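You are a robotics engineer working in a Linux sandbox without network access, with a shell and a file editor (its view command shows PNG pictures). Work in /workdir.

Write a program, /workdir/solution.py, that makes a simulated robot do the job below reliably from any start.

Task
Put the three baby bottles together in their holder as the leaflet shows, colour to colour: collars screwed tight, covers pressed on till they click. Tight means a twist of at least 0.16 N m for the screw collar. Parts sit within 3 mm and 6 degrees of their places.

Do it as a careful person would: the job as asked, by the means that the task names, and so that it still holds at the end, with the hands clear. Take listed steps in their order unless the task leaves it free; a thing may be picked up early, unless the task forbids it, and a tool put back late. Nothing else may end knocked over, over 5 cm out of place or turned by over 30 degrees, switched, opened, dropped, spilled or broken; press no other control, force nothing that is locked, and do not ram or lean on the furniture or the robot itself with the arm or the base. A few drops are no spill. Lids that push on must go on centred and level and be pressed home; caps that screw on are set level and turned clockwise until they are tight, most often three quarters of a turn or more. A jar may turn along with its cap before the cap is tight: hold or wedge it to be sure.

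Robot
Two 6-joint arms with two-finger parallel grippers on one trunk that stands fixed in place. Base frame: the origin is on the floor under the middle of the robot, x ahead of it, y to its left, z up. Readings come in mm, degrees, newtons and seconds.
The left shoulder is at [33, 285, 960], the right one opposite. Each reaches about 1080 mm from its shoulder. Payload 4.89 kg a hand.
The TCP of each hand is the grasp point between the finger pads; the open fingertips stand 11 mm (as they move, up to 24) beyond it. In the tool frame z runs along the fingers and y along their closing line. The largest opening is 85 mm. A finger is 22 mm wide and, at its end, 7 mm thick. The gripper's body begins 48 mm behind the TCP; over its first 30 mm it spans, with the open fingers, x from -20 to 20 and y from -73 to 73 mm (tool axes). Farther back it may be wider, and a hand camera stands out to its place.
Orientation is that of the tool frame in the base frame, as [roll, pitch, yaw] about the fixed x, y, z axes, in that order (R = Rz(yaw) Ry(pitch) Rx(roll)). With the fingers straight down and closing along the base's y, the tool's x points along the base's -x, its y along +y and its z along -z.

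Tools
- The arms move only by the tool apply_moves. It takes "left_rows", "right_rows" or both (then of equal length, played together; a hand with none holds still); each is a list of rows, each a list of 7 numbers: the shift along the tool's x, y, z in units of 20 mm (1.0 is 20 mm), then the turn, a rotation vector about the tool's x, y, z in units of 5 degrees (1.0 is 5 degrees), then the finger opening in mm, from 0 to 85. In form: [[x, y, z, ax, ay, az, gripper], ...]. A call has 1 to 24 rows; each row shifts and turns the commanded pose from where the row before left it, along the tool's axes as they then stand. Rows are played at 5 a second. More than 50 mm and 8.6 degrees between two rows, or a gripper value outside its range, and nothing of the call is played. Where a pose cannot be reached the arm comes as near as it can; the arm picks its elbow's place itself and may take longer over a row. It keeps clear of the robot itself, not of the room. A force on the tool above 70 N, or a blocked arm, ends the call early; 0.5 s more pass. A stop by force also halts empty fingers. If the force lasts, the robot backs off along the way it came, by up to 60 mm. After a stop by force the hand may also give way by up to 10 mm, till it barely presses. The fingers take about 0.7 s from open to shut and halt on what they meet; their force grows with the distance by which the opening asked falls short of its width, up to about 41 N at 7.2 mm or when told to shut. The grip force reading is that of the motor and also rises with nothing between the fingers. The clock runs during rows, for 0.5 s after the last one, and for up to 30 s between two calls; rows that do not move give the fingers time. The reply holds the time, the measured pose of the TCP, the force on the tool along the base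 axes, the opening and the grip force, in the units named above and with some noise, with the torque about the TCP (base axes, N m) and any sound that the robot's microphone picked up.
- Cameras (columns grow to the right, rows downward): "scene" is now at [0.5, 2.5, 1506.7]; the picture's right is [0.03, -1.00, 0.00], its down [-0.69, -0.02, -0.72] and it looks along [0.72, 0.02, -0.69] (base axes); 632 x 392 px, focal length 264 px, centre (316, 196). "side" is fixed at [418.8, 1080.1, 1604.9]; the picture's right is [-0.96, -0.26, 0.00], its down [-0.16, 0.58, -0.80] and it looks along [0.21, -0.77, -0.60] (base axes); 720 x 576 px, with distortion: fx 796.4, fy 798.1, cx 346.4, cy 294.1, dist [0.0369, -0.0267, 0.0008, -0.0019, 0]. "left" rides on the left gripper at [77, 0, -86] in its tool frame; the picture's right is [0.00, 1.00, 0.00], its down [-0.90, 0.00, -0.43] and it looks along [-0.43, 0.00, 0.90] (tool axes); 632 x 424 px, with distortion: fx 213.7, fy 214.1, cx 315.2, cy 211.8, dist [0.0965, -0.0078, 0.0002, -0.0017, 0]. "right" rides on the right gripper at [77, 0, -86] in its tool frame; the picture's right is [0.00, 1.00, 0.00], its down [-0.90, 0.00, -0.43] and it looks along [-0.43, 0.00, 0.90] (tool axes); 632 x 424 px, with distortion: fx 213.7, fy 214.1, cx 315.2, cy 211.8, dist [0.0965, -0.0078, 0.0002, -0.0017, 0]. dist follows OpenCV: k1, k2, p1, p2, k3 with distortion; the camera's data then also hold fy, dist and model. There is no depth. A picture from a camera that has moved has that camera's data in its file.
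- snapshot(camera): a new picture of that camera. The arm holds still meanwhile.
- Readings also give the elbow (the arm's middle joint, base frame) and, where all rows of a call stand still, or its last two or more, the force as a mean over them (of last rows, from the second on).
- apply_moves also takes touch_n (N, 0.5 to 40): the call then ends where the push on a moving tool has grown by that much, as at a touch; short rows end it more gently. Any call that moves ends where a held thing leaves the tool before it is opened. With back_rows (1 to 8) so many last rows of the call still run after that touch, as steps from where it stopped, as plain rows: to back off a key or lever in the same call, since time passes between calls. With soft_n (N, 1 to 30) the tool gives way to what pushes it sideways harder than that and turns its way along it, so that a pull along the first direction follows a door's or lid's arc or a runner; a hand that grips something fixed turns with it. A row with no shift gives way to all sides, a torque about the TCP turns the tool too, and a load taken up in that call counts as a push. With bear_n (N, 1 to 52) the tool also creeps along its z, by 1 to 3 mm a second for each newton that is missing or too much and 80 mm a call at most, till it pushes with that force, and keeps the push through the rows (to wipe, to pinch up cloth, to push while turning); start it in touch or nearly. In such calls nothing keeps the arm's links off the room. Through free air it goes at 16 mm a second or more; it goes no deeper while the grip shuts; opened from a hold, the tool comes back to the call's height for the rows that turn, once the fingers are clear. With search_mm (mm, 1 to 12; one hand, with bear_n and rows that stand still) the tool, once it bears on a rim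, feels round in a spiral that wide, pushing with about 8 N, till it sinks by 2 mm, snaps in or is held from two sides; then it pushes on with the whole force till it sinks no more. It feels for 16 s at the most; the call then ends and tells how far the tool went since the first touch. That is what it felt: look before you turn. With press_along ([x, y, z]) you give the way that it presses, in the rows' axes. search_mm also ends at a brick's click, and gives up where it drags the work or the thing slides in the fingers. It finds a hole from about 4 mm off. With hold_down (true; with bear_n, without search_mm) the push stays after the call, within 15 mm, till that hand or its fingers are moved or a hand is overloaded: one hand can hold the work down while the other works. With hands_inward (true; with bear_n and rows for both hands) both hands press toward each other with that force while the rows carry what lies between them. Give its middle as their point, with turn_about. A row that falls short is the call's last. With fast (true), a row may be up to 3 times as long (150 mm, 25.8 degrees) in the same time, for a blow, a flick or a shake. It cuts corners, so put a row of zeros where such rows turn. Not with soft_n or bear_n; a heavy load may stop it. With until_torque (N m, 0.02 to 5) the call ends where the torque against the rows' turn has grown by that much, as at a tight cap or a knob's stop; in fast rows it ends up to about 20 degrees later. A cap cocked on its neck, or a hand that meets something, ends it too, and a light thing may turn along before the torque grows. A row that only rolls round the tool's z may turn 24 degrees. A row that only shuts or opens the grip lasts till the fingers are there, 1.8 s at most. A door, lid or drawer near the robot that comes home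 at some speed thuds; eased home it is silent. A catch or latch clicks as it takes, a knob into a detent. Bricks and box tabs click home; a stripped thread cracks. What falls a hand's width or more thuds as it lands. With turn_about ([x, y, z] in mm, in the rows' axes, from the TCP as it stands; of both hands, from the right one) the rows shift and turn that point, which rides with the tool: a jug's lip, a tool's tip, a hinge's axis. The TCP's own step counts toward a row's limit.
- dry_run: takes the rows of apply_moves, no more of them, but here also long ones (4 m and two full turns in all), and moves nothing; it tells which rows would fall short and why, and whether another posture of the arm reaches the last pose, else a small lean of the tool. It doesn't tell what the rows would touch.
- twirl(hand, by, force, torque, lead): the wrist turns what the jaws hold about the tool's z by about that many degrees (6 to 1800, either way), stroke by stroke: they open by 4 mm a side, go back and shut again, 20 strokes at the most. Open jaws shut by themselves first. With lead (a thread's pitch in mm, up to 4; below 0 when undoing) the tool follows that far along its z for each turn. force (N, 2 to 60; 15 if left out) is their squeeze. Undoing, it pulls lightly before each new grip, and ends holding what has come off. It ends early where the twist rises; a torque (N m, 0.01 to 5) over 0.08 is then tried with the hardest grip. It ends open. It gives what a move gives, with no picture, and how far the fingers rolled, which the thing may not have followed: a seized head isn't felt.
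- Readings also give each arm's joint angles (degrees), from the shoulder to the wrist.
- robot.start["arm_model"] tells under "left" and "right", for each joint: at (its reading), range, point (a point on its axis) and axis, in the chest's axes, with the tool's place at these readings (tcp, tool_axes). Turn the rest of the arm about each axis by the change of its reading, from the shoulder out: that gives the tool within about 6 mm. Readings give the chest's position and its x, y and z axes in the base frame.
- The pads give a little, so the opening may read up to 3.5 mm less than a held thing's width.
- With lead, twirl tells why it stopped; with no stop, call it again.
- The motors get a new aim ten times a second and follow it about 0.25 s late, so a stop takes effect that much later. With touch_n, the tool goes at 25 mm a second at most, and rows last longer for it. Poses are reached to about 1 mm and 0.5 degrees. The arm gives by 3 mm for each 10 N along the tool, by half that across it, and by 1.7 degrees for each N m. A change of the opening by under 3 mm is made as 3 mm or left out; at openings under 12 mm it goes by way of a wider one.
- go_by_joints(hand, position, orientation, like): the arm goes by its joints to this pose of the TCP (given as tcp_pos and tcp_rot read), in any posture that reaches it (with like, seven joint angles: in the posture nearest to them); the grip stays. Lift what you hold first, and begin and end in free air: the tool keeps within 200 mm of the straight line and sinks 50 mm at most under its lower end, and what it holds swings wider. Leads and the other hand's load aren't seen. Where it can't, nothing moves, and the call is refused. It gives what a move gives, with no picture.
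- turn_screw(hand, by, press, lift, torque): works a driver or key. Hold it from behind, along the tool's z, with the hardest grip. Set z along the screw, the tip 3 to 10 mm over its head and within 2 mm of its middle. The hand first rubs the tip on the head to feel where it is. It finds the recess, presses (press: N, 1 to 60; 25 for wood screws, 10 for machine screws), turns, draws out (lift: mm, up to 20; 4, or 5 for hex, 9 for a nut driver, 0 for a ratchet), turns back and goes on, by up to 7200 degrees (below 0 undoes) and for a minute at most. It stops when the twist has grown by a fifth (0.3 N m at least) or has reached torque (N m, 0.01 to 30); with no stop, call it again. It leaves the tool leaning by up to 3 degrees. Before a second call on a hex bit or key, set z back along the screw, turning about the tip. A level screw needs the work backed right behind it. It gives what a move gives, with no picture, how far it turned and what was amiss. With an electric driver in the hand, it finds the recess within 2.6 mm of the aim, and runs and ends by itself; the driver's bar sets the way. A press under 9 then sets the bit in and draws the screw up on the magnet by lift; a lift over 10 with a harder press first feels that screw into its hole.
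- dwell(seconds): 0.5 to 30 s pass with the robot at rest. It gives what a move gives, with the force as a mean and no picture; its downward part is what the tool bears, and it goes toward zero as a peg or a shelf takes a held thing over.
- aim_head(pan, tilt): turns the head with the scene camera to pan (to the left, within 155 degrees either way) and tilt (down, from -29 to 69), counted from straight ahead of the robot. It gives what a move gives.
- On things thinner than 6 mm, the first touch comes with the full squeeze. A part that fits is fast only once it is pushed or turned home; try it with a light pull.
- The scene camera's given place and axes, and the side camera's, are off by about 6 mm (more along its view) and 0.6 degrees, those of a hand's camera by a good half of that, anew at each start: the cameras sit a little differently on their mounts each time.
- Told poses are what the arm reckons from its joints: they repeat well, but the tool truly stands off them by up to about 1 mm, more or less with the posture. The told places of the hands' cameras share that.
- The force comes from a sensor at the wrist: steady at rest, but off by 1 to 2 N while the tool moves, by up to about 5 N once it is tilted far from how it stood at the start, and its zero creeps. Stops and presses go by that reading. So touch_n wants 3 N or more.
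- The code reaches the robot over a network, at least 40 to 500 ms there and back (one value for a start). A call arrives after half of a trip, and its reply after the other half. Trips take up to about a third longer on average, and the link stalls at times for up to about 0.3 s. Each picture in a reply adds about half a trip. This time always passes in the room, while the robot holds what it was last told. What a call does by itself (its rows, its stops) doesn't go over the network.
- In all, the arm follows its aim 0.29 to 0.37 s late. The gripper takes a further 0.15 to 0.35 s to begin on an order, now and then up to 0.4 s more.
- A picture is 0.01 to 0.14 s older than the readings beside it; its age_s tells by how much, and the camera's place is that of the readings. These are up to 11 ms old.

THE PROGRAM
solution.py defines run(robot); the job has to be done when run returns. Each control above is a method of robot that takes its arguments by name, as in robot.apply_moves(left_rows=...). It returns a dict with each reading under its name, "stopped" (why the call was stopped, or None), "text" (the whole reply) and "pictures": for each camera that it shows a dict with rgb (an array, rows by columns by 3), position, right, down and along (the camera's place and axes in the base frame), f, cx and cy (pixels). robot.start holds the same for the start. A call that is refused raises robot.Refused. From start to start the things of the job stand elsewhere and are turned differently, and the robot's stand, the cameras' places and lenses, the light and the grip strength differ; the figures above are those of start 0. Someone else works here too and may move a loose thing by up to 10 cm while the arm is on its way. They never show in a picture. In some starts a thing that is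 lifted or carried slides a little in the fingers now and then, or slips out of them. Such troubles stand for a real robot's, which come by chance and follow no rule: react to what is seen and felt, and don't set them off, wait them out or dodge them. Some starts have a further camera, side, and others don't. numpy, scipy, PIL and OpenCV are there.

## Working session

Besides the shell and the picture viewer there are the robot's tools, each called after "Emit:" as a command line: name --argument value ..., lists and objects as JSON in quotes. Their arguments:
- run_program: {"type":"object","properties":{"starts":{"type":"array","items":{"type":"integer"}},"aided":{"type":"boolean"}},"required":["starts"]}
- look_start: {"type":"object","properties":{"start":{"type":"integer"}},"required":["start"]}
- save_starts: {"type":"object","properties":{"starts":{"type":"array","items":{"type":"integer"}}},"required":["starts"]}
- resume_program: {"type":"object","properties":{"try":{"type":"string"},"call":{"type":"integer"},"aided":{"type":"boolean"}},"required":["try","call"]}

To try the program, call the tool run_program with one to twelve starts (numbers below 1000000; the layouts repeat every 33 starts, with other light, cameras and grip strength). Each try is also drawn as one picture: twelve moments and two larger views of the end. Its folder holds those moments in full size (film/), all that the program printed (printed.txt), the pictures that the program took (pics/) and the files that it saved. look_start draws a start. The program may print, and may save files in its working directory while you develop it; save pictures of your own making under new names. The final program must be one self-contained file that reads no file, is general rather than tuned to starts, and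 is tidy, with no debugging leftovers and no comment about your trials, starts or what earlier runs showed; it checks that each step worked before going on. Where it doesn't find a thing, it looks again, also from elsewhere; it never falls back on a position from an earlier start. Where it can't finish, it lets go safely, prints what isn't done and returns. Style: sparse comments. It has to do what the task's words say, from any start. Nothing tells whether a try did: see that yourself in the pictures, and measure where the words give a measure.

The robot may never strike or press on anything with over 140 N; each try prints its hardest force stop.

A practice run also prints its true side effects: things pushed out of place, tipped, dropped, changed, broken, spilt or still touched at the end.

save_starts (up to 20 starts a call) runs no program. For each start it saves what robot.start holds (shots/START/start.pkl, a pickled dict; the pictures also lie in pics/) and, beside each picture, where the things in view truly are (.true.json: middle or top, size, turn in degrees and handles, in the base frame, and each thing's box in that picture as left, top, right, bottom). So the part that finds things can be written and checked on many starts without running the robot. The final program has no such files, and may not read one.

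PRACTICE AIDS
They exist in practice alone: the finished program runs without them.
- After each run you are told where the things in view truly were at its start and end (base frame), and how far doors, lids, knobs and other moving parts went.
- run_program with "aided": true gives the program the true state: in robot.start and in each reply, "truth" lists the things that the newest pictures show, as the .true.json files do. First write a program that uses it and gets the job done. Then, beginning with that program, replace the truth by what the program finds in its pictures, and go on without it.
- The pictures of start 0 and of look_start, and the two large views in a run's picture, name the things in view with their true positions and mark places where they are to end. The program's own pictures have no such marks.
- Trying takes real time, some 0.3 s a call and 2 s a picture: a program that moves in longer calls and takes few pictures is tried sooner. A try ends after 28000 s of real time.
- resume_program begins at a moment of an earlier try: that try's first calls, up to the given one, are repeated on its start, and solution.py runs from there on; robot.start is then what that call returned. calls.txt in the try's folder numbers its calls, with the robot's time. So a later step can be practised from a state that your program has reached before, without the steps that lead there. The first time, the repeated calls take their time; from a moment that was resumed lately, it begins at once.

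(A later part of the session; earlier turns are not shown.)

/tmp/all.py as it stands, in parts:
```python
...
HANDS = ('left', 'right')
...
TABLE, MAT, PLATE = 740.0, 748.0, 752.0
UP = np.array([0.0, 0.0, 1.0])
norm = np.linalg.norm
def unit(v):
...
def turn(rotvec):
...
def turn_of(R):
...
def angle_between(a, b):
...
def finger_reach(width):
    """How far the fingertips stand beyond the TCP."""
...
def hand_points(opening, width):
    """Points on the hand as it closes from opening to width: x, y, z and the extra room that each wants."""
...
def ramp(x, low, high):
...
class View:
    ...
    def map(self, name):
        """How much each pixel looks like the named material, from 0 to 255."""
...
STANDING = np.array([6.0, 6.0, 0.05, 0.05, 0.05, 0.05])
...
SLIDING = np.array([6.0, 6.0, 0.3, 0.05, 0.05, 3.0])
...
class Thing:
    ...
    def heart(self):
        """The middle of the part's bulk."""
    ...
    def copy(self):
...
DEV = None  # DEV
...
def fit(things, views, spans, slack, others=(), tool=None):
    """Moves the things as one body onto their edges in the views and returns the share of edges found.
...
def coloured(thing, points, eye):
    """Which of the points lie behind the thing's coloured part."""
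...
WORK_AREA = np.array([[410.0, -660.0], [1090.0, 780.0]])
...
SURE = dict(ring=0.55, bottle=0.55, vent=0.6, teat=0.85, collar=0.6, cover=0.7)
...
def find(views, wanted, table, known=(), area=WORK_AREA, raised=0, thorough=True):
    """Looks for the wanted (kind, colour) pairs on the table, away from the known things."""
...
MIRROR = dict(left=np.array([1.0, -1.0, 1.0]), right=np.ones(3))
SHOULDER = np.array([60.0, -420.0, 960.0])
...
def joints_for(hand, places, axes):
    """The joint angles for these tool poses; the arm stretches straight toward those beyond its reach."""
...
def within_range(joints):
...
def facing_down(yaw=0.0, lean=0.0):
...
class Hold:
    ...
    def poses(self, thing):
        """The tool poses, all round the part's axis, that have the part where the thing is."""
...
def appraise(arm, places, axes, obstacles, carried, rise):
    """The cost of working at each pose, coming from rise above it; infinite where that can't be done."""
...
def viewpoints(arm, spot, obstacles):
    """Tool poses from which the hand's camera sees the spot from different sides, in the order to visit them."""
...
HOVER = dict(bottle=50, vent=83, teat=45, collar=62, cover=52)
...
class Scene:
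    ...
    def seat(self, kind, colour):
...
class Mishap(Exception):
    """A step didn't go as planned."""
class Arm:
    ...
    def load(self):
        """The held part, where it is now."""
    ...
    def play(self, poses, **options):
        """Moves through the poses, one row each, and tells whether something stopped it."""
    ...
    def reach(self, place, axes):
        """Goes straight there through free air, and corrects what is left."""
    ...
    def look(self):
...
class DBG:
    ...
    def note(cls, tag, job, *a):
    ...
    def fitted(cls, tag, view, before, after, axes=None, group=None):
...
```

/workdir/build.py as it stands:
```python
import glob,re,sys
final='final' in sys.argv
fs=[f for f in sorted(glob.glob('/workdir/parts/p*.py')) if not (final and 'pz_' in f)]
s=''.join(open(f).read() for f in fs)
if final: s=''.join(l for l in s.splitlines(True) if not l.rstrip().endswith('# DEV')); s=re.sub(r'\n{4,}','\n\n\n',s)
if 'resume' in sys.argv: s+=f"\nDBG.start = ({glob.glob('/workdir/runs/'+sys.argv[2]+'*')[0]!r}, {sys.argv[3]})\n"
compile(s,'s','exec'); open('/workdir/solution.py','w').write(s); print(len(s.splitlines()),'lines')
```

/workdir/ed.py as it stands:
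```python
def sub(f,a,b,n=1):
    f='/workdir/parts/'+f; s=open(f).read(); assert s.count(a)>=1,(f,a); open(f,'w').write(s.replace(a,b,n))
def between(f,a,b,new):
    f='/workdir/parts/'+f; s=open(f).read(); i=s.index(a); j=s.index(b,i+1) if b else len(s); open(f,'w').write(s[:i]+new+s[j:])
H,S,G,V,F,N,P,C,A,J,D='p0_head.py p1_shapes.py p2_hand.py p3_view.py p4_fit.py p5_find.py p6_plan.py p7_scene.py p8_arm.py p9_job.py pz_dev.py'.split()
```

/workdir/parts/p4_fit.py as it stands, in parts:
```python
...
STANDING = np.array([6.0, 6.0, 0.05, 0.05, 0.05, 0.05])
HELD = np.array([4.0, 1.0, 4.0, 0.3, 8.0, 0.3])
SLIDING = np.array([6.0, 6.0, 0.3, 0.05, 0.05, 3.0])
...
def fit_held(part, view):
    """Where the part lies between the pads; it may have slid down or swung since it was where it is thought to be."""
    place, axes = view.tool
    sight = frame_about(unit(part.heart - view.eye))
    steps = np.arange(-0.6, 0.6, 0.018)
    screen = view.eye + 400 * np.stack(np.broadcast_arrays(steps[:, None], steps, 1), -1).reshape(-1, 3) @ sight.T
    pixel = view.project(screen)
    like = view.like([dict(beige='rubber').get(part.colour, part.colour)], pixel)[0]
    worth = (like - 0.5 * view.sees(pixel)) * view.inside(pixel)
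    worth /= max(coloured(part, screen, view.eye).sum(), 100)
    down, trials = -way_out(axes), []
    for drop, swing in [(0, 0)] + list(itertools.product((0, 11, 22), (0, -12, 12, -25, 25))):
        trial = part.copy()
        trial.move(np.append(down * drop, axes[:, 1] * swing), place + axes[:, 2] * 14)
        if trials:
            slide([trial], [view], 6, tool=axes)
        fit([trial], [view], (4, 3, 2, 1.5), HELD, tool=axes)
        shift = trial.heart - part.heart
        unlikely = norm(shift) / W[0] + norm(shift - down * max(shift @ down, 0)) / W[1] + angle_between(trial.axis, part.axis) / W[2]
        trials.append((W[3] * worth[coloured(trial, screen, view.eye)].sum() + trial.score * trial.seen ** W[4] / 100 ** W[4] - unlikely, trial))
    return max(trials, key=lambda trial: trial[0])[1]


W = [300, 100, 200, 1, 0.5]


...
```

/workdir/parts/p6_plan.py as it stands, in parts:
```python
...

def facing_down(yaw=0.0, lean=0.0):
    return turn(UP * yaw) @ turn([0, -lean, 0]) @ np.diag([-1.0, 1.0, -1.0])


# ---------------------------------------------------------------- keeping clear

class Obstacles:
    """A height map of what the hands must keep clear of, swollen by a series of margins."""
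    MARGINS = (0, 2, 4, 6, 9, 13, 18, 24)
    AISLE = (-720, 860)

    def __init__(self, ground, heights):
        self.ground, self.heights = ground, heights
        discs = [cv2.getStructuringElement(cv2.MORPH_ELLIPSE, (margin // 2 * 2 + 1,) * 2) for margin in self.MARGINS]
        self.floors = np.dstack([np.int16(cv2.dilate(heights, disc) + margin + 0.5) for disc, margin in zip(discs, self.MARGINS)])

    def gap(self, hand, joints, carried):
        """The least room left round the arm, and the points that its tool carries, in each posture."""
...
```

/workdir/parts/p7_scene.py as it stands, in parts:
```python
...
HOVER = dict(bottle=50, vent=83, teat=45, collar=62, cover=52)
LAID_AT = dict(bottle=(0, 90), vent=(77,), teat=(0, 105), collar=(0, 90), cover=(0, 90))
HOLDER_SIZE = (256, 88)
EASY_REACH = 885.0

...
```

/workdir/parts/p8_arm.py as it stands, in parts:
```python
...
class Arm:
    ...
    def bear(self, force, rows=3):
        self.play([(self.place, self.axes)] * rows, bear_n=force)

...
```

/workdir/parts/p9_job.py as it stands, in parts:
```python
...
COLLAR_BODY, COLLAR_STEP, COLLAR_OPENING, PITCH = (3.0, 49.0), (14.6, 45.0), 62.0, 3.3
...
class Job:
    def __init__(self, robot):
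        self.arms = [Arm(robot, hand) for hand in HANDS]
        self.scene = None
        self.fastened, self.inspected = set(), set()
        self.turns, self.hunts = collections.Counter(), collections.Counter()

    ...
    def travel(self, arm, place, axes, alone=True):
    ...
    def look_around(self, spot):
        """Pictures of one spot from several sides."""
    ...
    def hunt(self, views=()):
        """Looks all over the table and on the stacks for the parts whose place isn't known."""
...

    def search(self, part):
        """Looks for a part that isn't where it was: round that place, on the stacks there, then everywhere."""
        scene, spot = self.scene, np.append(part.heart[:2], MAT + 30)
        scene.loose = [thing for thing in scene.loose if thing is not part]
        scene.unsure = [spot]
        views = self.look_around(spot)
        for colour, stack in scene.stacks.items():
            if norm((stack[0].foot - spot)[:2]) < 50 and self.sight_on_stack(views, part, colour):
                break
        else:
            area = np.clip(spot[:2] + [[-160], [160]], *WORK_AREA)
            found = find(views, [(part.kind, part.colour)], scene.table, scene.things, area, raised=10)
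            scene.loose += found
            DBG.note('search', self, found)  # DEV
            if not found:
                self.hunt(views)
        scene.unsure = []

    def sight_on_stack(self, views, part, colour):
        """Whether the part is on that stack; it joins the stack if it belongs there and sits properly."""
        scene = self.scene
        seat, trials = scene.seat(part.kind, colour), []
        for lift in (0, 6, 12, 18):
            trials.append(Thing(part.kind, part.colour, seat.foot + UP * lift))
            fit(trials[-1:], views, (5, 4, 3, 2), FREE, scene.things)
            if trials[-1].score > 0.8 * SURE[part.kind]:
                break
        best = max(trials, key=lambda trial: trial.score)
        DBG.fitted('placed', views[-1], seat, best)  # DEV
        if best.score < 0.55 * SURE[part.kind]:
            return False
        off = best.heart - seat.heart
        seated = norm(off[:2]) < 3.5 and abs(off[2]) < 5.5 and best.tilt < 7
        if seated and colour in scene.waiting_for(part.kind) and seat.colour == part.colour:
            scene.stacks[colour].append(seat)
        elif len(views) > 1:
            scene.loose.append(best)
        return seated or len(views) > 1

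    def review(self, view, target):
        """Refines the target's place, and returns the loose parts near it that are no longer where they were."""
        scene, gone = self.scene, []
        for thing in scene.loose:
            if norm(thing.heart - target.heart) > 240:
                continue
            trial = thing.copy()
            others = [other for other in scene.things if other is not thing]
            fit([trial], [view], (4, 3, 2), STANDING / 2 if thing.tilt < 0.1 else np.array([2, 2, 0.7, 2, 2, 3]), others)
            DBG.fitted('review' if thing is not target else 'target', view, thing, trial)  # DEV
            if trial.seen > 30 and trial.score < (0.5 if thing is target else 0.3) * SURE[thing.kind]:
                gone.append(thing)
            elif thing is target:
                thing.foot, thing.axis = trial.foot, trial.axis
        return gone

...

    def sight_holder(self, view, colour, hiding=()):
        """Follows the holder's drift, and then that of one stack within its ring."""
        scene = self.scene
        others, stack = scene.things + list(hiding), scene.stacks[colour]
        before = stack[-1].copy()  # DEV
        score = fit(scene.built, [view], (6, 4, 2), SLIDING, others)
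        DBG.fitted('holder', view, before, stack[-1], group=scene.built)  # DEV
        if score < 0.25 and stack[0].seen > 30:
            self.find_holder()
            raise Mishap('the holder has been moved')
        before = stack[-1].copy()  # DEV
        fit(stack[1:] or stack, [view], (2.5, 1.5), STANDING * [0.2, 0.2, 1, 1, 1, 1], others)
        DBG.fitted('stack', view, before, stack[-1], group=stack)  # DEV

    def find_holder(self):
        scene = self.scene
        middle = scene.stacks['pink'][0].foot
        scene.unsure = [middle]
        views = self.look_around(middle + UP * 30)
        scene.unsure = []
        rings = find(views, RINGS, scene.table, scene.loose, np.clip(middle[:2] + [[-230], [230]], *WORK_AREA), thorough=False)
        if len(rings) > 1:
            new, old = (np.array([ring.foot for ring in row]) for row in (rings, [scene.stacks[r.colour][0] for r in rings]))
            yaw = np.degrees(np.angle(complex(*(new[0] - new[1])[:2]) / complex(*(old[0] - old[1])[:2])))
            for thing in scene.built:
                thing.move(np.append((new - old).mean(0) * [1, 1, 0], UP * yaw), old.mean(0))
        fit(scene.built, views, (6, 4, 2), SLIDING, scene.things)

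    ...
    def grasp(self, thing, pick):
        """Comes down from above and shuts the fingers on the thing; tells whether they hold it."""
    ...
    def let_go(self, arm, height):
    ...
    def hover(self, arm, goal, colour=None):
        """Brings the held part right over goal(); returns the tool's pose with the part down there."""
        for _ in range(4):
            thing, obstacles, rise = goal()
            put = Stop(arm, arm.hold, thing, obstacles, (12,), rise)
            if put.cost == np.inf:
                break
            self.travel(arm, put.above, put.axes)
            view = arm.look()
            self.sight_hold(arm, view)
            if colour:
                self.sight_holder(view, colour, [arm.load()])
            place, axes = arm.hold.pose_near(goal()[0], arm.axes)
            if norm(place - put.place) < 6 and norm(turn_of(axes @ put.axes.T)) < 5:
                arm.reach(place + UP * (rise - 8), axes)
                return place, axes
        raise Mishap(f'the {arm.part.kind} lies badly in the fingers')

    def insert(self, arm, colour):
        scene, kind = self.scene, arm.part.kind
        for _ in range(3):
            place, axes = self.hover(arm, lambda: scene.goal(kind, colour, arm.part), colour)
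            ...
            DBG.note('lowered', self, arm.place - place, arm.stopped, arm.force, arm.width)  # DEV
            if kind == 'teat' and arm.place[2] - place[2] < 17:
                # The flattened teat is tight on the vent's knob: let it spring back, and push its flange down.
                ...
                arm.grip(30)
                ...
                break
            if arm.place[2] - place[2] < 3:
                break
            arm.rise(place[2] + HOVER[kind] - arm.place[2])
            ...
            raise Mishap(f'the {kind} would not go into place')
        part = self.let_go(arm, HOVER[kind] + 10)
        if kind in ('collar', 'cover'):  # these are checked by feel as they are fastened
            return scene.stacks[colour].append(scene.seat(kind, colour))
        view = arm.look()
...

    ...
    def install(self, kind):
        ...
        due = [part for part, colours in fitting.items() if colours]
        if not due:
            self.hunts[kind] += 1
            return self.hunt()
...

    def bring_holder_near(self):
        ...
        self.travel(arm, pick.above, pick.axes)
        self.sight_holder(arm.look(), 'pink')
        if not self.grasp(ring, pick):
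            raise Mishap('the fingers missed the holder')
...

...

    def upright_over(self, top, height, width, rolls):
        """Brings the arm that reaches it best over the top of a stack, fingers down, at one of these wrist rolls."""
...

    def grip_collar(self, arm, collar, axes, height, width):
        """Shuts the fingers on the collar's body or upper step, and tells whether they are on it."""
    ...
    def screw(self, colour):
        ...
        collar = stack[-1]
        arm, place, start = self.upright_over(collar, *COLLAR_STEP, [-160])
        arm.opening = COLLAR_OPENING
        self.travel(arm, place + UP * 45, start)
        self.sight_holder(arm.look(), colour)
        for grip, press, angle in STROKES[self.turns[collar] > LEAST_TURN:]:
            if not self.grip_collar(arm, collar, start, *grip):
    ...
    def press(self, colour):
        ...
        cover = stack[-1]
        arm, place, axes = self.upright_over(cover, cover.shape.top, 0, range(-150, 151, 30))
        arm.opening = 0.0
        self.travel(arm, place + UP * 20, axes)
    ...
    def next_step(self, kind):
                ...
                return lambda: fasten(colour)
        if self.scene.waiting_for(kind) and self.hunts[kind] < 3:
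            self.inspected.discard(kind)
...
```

```bash
cd /workdir && python - <<'E'
from ed import *
sub(F,"""        unlikely = norm(shift) / W[0] + norm(shift - down * max(shift @ down, 0)) / W[1] + angle_between(trial.axis, part.axis) / W[2]
        trials.append((W[3] * worth[coloured(trial, screen, view.eye)].sum() + trial.score * trial.seen ** W[4] / 100 ** W[4] - unlikely, trial))
    return max(trials, key=lambda trial: trial[0])[1]


W = [300, 100, 200, 1, 0.5]
""","""        unlikely = norm(shift) / 300 + norm(shift - down * max(shift @ down, 0)) / 100 + angle_between(trial.axis, part.axis) / 200
        trials.append((worth[coloured(trial, screen, view.eye)].sum() + trial.score * np.sqrt(trial.seen) / 10 - unlikely, trial))
    best = max(trials, key=lambda trial: trial[0])[1]
    if norm(best.heart - part.heart) < 4.5 and angle_between(best.axis, part.axis) < 6:  # within the picture's own error
        best.foot, best.axis = (best.foot + part.foot) / 2, unit(best.axis + part.axis)
    return best
""")
between(J,"    def search(self","    def sight_on_stack",'''    def search(self, part):
        """Looks for a part that isn't where it was, and for what it may have knocked: round that place, then everywhere."""
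        scene, spot = self.scene, np.append(part.heart[:2], MAT + 30)
        scene.loose = [thing for thing in scene.loose if thing is not part]
        scene.unsure = [spot]
        views, lost = self.look_around(spot), [part]
        for thing in [thing for thing in scene.loose if norm(thing.heart - spot) < 200]:
            trial = thing.copy()
            fit([trial], views, (3, 2), NUDGED, [other for other in scene.things if other is not thing])
            DBG.fitted('review', views[-1], thing, trial)  # DEV
            if trial.seen > 40 and trial.score < 0.6 * SURE[thing.kind] or norm(trial.heart - thing.heart) > 4:
                scene.loose.remove(thing)
                lost.append(thing)
        for colour, stack in scene.stacks.items():
            if norm((stack[0].foot - spot)[:2]) < 60 and part in lost and self.sight_on_stack(views, part, colour):
                lost.remove(part)
        if lost:
            area = np.clip(spot[:2] + [[-220], [220]], *WORK_AREA)
            found = find(views, [(thing.kind, thing.colour) for thing in lost], scene.table, scene.things, area, raised=10)
            scene.loose += found
            DBG.note('search', self, len(lost), found)  # DEV
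            if len(found) < len(lost):
                self.hunt(views)
        scene.unsure = []

''')
sub(J,"STANDING / 2 if thing.tilt < 0.1 else np.array([2, 2, 0.7, 2, 2, 3])","STANDING / 2 if thing.tilt < 0.1 else NUDGED")
sub(F,"HELD = np","NUDGED = np.array([2.0, 2.0, 0.7, 2.0, 2.0, 3.0])\nHELD = np")
between(J,"    def sight_holder(self","    def find_holder",'''    def sight_holder(self, view, colour, hiding=()):
        """Follows the holder's drift, then that of one stack within its ring; tells whether the holder is still there."""
        scene = self.scene
        others, stack = scene.things + list(hiding), scene.stacks[colour]
        before = stack[-1].copy()
        if fit(scene.built, [view], (6, 4, 2), SLIDING, others) < 0.25 and stack[0].seen > 30:
            DBG.fitted('holder lost', view, before, stack[-1], group=scene.built)  # DEV
            self.find_holder()
            return False
        fit(stack[1:] or stack, [view], (2.5, 1.5), STANDING * [0.2, 0.2, 1, 1, 1, 1], others)
        # A flat view says little about the distance along it.
        sight = unit(stack[-1].heart - view.eye)
        along = unit(sight * [1, 1, 0])
        doubtful = along * ((stack[-1].foot - before.foot) @ along) * ramp(-sight[2], 0.8, 0.4)
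        for thing in scene.built:
            thing.foot = thing.foot - doubtful
        DBG.fitted('holder', view, before, stack[-1], group=scene.built)  # DEV
        return True

''')
sub(J,"""            if colour:
                self.sight_holder(view, colour, [arm.load()])
""","""            if colour and not self.sight_holder(view, colour, [arm.load()]):
                continue
""")
sub(J,"            if arm.place[2] - place[2] < 3:\n","            if arm.place[2] - place[2] < DROPS_IN[kind]:\n")
sub(C,"LAID_AT =","DROPS_IN = dict(bottle=11, vent=8, teat=17, collar=3.5, cover=3.5)\nLAID_AT =")
sub(J,"arm.place[2] - place[2] < 17:","arm.place[2] - place[2] < DROPS_IN[kind]:")
sub(J,"""        view = arm.look()
        self.sight_holder(view, colour, [scene.seat(kind, colour)])
        if self.sight_on_stack([view], part, colour):
            self.sight_holder(view, colour)
        else:
            self.search(part)
""","""        if angle_between(arm.axes[:, 2], -UP) > 20:
            for pose in sorted(viewpoints(arm, part.heart, self.obstacles()), key=lambda pose: norm(turn_of(pose[1] @ arm.axes.T)))[:1]:
                self.travel(arm, *pose)
        view = arm.look()
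        if self.sight_holder(view, colour, [scene.seat(kind, colour)]) and self.sight_on_stack([view], part, colour):
            self.sight_holder(view, colour)
        else:
            self.search(part)
""")
sub(J,"""        part = self.let_go(arm, HOVER[kind] + 10)
        if kind in""","""        part = self.let_go(arm, HOVER[kind] + 10)
        scene.unsure = [part.heart]
        if kind in""") if 0 else 0
sub(J,"        self.sight_holder(arm.look(), 'pink')\n        if not self.grasp(ring, pick):","        if not self.sight_holder(arm.look(), 'pink') or not self.grasp(ring, pick):")
sub(J,"""        self.sight_holder(arm.look(), colour)
        for grip""","""        if not self.sight_holder(arm.look(), colour):
            raise Mishap('the holder has been moved')
        for grip""")
between(J,"    def upright_over(self","    def grip_collar",'''    def best_arm(self, top, width, poses):
        """The arm and the pose, out of poses(arm), that are best for working on the top of a stack."""
        obstacles, choices = self.obstacles(self.scene.stacks[top.colour]), []
        for arm in self.arms:
            places, axes = map(np.array, zip(*poses(arm)))
            cost = appraise(arm, places, axes, obstacles, hand_points(width + 12, width), 20)
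            choices.append((cost.min() - 3 * (norm(arm.place - top.foot) < 250), arm, places[cost.argmin()], axes[cost.argmin()]))
        cost, *choice = min(choices, key=lambda choice: choice[0])
        if cost == np.inf:
            raise Mishap(f'the {top.colour} {top.kind} is out of reach')
        return choice

''')
sub(J,"""        arm, place, start = self.upright_over(collar, *COLLAR_STEP, [-160])
""","""        place = collar.foot + UP * (COLLAR_STEP[0] + finger_reach(COLLAR_STEP[1]))
        arm, _, start = self.best_arm(collar, COLLAR_STEP[1], lambda arm: [(place, wound_back(arm.hand, place))])
""")
sub(P,"""def facing_down(yaw=0.0, lean=0.0):
    return turn(UP * yaw) @ turn([0, -lean, 0]) @ np.diag([-1.0, 1.0, -1.0])
""","""def facing_down(yaw=0.0, lean=0.0):
    return turn(UP * yaw) @ turn([0, -lean, 0]) @ np.diag([-1.0, 1.0, -1.0])


def wound_back(hand, place):
    \"\"\"The tool's axes, fingers down, from which the wrist can turn farthest clockwise.\"\"\"
    return facing_down() @ turn(UP * (-160 - joints_for(hand, place, facing_down())[5] * MIRROR[hand][1]))


def pressing_poses(hand, spot):
    \"\"\"Tool poses that have the shut fingertips on the spot, upright or leaning for more reach.\"\"\"
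    x, y, _ = spot - SHOULDER * MIRROR[hand]
    yaw = np.degrees(np.arctan2(y, x))
    upright = [(facing_down(yaw + roll), 0) for roll in range(0, 360, 30)]
    leaning = [(facing_down(yaw, lean) @ turn(UP * 90 * side), 7 * side) for lean in (8, 16) for side in (-1, 1)]
    return [(spot - axes @ [0, -edge, finger_reach(0)], axes) for axes, edge in upright + leaning]
""")
sub(J,"""        arm, place, axes = self.upright_over(cover, cover.shape.top, 0, range(-150, 151, 30))
""","""        arm, place, axes = self.best_arm(cover, 0, lambda arm: pressing_poses(arm.hand, cover.foot + UP * cover.shape.top))
""")
sub(A,"self.play([(self.place, self.axes)] * rows, bear_n=force)","self.play([(self.place, self.axes)] * rows, bear_n=force, press_along=(-UP @ self.axes).tolist())")
sub(C,"EASY_REACH = 885.0","EASY_REACH = 882.0")
sub(J,"self.hunts[kind] < 3","self.hunts[kind] < 5")
sub(J,"""        if not due:
            self.hunts[kind] += 1""","""        if not due:
            self.hunts[kind] += 2""")
E
sed -i 's/self\.hunts/self.stalls/g' parts/p9_job.py
python - <<'E'
from dev import *
for h in HANDS:
    for p,a in pressing_poses(h,np.array([863,45,903.]))[-5:]:
        c=np.array([[x,y,finger_reach(0)] for x in(-11,11) for y in(-7,7)])@a.T+p
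        print(h,c[np.argsort(c[:,2])[:2]].mean(0),within_range(joints_for(h,p+UP*20,a)),joints_for(h,p+UP*20,a).round())
E
```

```text
left [869.3   35.99 903.  ] False [ 16.  66.  16.  82.  90. -39.]
left [863.  45. 903.] True [ 16.  57.  36. 101.  89.  81.]
left [863.  45. 903.] True [ 16.  57.  36. 101.  89. -99.]
left [863.  45. 903.] True [ 16.  50.  51. 117.  87.  81.]
left [863.  45. 903.] True [ 16.  50.  51. 117.  87. -99.]
right [874.    45.01 903.  ] False [22. 74.  0. 74. 90. 22.]
right [863.  45. 903.] False [ 21.  75.   0.  83.  89. -99.]
right [863.  45. 903.] False [21. 75.  0. 83. 89. 81.]
right [863.  45. 903.] True [ 21.  59.  35. 110.  88. -99.]
right [863.  45. 903.] True [ 21.  59.  35. 110.  88.  81.]
```

```bash
cd /workdir && python build.py && wc -l parts/*.py solution.py && python -c "import solution" && ls runs | tail -8
```

```text
1948 lines
    53 parts/p0_head.py
   108 parts/p1_shapes.py
    41 parts/p2_hand.py
   123 parts/p3_view.py
   244 parts/p4_fit.py
   241 parts/p5_find.py
   247 parts/p6_plan.py
   131 parts/p7_scene.py
   105 parts/p8_arm.py
   533 parts/p9_job.py
   122 parts/pz_dev.py
  1948 solution.py
  3896 total
021_start3
021_start8
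022_start0
022_start4
022_start5
022_start6
022_start7
022_start9
```

```bash
cd /workdir && cat parts/p0_head.py parts/p1_shapes.py parts/p2_hand.py
```

```text
"""Assembles three baby bottles in their holder: bottles, vent tubes, teats, collars, covers.

Lengths are in mm, angles in degrees, forces in N. Places are in the robot's base frame.
"""
import collections
import functools
import itertools

import cv2
import numpy as np
from scipy import ndimage
from scipy.spatial.transform import Rotation

HANDS = ('left', 'right')
COLOURS = ('green', 'pink', 'yellow')
TABLE, MAT, PLATE = 740.0, 748.0, 752.0
UP = np.array([0.0, 0.0, 1.0])
norm = np.linalg.norm


def unit(v):
    return v / np.maximum(norm(v, axis=-1, keepdims=True), 1e-9)


def turn(rotvec):
    return Rotation.from_rotvec(np.radians(rotvec)).as_matrix()


def turn_of(R):
    return np.degrees(Rotation.from_matrix(R).as_rotvec())


def angle_between(a, b):
    return float(np.degrees(np.arccos(np.clip(unit(a) @ unit(b), -1, 1))))


def heading(azimuth, tilt=90.0):
    """The direction that leans from the vertical by tilt, toward azimuth."""
    a, t = np.radians(azimuth), np.radians(tilt)
    return np.array([np.cos(a) * np.sin(t), np.sin(a) * np.sin(t), np.cos(t)])


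def frame_about(axis):
    x, y, z = axis
    first = unit(np.array([z, 0.0, -x]) if abs(y) < 0.9 else np.array([0.0, z, -y]))
    a, b, c = first
    return np.array([first, [y * c - z * b, z * a - x * c, x * b - y * a], axis]).T



def frame_with(axis, side):
    side = unit(side - axis * (side @ axis))
    return np.column_stack([np.cross(side, axis), side, axis])

# ---------------------------------------------------------------- shapes

class Shape:
    """A solid of revolution, from its counter-clockwise outline of (radius, height) corners."""
    CELL = 0.25

    def __init__(self, outline):
        self.corner = np.array(outline, float)
        self.step = np.roll(self.corner, -1, 0) - self.corner
        self.normal = unit(self.step[:, ::-1] * [1, -1])
        before = np.roll(self.normal, 1, 0)
        bend = np.arctan2(before[:, 0] * self.normal[:, 1] - before[:, 1] * self.normal[:, 0],
                          (before * self.normal).sum(1))
        self.convex, self.sharp = bend > 0, abs(bend) > 0.8
        self.bisector = before + self.normal
        self.radius, self.top = self.corner.max(0)
        self.foot = self.corner[:, 1].min()
        self.reach = np.arange(0.9, np.hypot(2 * self.radius, self.top - self.foot), 1.3)
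        solid = np.zeros((int(self.top / self.CELL) + 8, int(self.radius / self.CELL) + 8), np.uint8)
        cv2.fillPoly(solid, [np.int32((self.corner / self.CELL + [0, 3]) * 16)], 1, shift=4)
        self.solid = cv2.erode(solid, np.ones((3, 3), np.uint8)) > 0

    @functools.lru_cache(maxsize=None)
    def skin(self, spacing, lift=0.0):
        """Points spread over the outer surface, raised off it by lift."""
        points = []
        for corner, step, normal in zip(self.corner, self.step, self.normal):
            count = int(np.ceil(norm(step) / spacing)) * (normal[0] > -0.1)
            for k in range(count):
                r, z = corner + step * (k + 0.5) / count + normal * lift
                around = np.linspace(0, 2 * np.pi, max(int(2 * np.pi * r / spacing), 1), endpoint=False) + k
                points += [(max(r, 0) * np.cos(a), max(r, 0) * np.sin(a), z) for a in around]
        return np.array(points)

    def blocks(self, points, ways):
        """Which of the rays, given in the shape's own frame, pass through it."""
        p = points[:, None].astype(np.float32) + ways[:, None].astype(np.float32) * self.reach[:, None].astype(np.float32)
        rows = np.clip(p[..., 2] / self.CELL + 3.5, 0, self.solid.shape[0] - 1).astype(int)
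        cols = np.minimum(np.hypot(p[..., 0], p[..., 1]) / self.CELL + 0.5, self.solid.shape[1] - 1).astype(int)
        return self.solid[rows, cols].any(1)

    def edges(self, eye, spacing):
        """The edges seen from eye: points, tangents, outward normals, and whether they are on the outline."""
        r, z = self.corner.T
        nr, nz = self.normal.T
        rho, phi0 = max(np.hypot(eye[0], eye[1]), 1e-6), np.arctan2(eye[1], eye[0])
        count = np.clip(2 * np.pi * r / spacing, 6, 72).astype(int) * (r > 0)
        i = np.repeat(np.arange(len(r)), count)
        phi = (np.arange(len(i)) - np.repeat(np.cumsum(count) - count, count) + 0.5) * 2 * np.pi / count[i]
        dr, dz = rho * np.cos(phi) - r[i], eye[2] - z[i]
        front, front_before = nr[i] * dr + nz[i] * dz > 0, nr[i - 1] * dr + nz[i - 1] * dz > 0
        keep = ((front != front_before) & self.convex[i]) | (front & front_before & self.sharp[i])
        i, phi, crease = i[keep], phi[keep], (front & front_before)[keep]

        limb = (r - nz * (eye[2] - z) / np.where(abs(nr) > 1e-6, nr, 1e-6)) / rho
        count = np.round(norm(self.step, axis=1) / spacing).astype(int) * ((abs(limb) < 0.98) & (nr > 0) & (r > 0))
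        j = np.repeat(np.arange(len(r)), count)
        share = np.tile((np.arange(len(j)) - np.repeat(np.cumsum(count) - count, count) + 0.5) / count[j], 2)
        phi = np.concatenate([phi, np.arccos(limb[j]), -np.arccos(limb[j])]) + phi0
        j = np.tile(j, 2)

        c, s = np.cos(phi), np.sin(phi)

        def swept(rz):
            return np.stack([rz[:, 0] * c, rz[:, 0] * s, rz[:, 1]], 1)

        points = swept(np.vstack([self.corner[i], self.corner[j] + self.step[j] * share[:, None]]))
        outward = swept(np.vstack([self.bisector[i], self.normal[j]]))
        tangent = swept(np.vstack([np.zeros((len(i), 2)), self.step[j]]))
        tangent[:len(i), 0], tangent[:len(i), 1] = -s[:len(i)], c[:len(i)]
        way = unit(eye - points)
        seen = ~self.blocks(points, way)
        outline = ~np.concatenate([crease, np.zeros(len(j), bool)]) & ~self.blocks(points, -way)
        return points[seen], tangent[seen], outward[seen], outline[seen]


class Band(Shape):
    """The coloured band round a bottle, of which only the near side shows."""

    def edges(self, eye, spacing):
        points, tangent, outward, _ = super().edges(eye, spacing)
        near = (points * (eye - points))[:, :2].sum(1) > -1
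        outward[abs(outward[:, 2]) > 0.5, :2] = 0
        return points[near], tangent[near], outward[near], near[near]


class Glass(Shape):
    def edges(self, eye, spacing):
        edges = super().edges(eye, spacing)
        bare = (edges[0][:, 2] < SHAPES['band'].foot) | (edges[0][:, 2] > SHAPES['band'].top)
        return [column[bare] for column in edges]


SHAPES = dict(
    band=Band([(0, 28), (26.2, 28), (26.2, 62), (0, 62)]),
    shoulder=Shape([(0, 62), (26, 62), (26, 76), (0, 76)]),
    bottle=Glass([(0, 0), (24, 0), (25.7, 2), (25.9, 76), (20.3, 84), (20, 102), (17.8, 102), (17.6, 84), (0, 84)]),
    vent=Shape([(0, 0), (2.4, 0), (3.9, 2.3), (3.9, 62), (15, 62), (17.3, 68), (19, 68), (19, 70), (10, 70), (10, 82),
                (8.2, 84), (0, 84)]),
    teat=Shape([(11, 0), (19, 0), (19, 3), (14, 3), (14, 16), (12.6, 21), (5.6, 28.6), (5.2, 33), (6, 36.5), (4.8, 39.6),
                (0, 39.6), (0, 18), (11, 16)]),
    collar=Shape([(21.3, 0), (24.5, 0), (24.5, 13.5), (22.5, 13.5), (22.5, 18.3), (21.5, 19.5), (14.8, 19.5),
                  (14.8, 16.3), (21.3, 16.3)]),
    cover=Shape([(23, 0), (24.8, 0), (24.8, 22), (22.5, 40), (17, 46), (0, 46), (0, 43), (20, 38), (23, 22)]),
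    ring=Shape([(27.4, 0), (29.4, 0), (29.4, 18), (27.8, 18)]),
    peg=Shape([(4.8, 0), (8, 0), (8, 66), (4.8, 66)]))


# ---------------------------------------------------------------- the gripper's shape, in the tool frame

def finger_reach(width):
    """How far the fingertips stand beyond the TCP."""
    return np.sqrt(57.5 ** 2 - (width / 2 - 5.7) ** 2) - 33.0


def finger_links(width):
    """Each link of the two fingers as a (y, z) outline and half its width in x."""
    y, tip = width / 2, finger_reach(width)
    links = [([(y, tip), (y + 7, tip), (y + 10, tip - 36), (y, tip - 38)], 11),
             ([(y + 7, tip - 3), (y + 12.5, tip - 8), (y + 12.5, tip - 36), (y + 7, tip - 36)], 6),
             ([(y + 1, tip - 38), (y + 12, tip - 33), (y + 31, tip - 47), (y + 30, tip - 56), (y + 2, tip - 50)], 14),
             ([(y + 2, tip - 40), (y + 13, tip - 42), (20, -82), (7, -76)], 20),
             ([(y + 19, tip - 52), (y + 32, tip - 50), (y * 0.3 + 56, -92 + (85 - width) * 0.28), (30, -90)], 14)]
    return [(np.array(outline) * [side, 1], half) for outline, half in links for side in (1, -1)]



def prism(outline, half, spacing):
    """Points on the sides of a (y, z) outline drawn out along x."""
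    rim = np.vstack([np.linspace(a, b, int(np.ceil(norm(b - a) / spacing)), endpoint=False)
                     for a, b in zip(outline, np.roll(outline, -1, 0))])
    return np.array([(x, y, z) for x in np.linspace(-half, half, int(np.ceil(2 * half / spacing)) + 1) for y, z in rim])


def box(x, y, z, spacing):
    return prism(np.array([(-y, z[0]), (y, z[0]), (y, z[1]), (-y, z[1])]), np.ptp(x) / 2, spacing) + [np.mean(x), 0, 0]


@functools.lru_cache(maxsize=None)
def hand_points(opening, width):
    """Points on the hand as it closes from opening to width: x, y, z and the extra room that each wants."""
    links = finger_links(opening)
    barrel = [heading(azimuth) * 38 + UP * z for azimuth in range(0, 360, 24) for z in range(-100, -261, -20)]
    groups = [([prism(*link, 5.5) for link in links[:4] + finger_links(width)[:2]], 0),
              ([prism(*link, 10) for link in links[4:]], 2),
              ([box((-20, 20), 22, (-52, -100), 14), box((63, 98), 16, (-85, -118), 12), box((38, 63), 10, (-105, -125), 14),
                box((-54, -28), 18, (-83, -123), 14), np.array(barrel)], 6)]
    return np.vstack([np.column_stack([p, np.full(len(p), extra)]) for points, extra in groups for p in points])
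```

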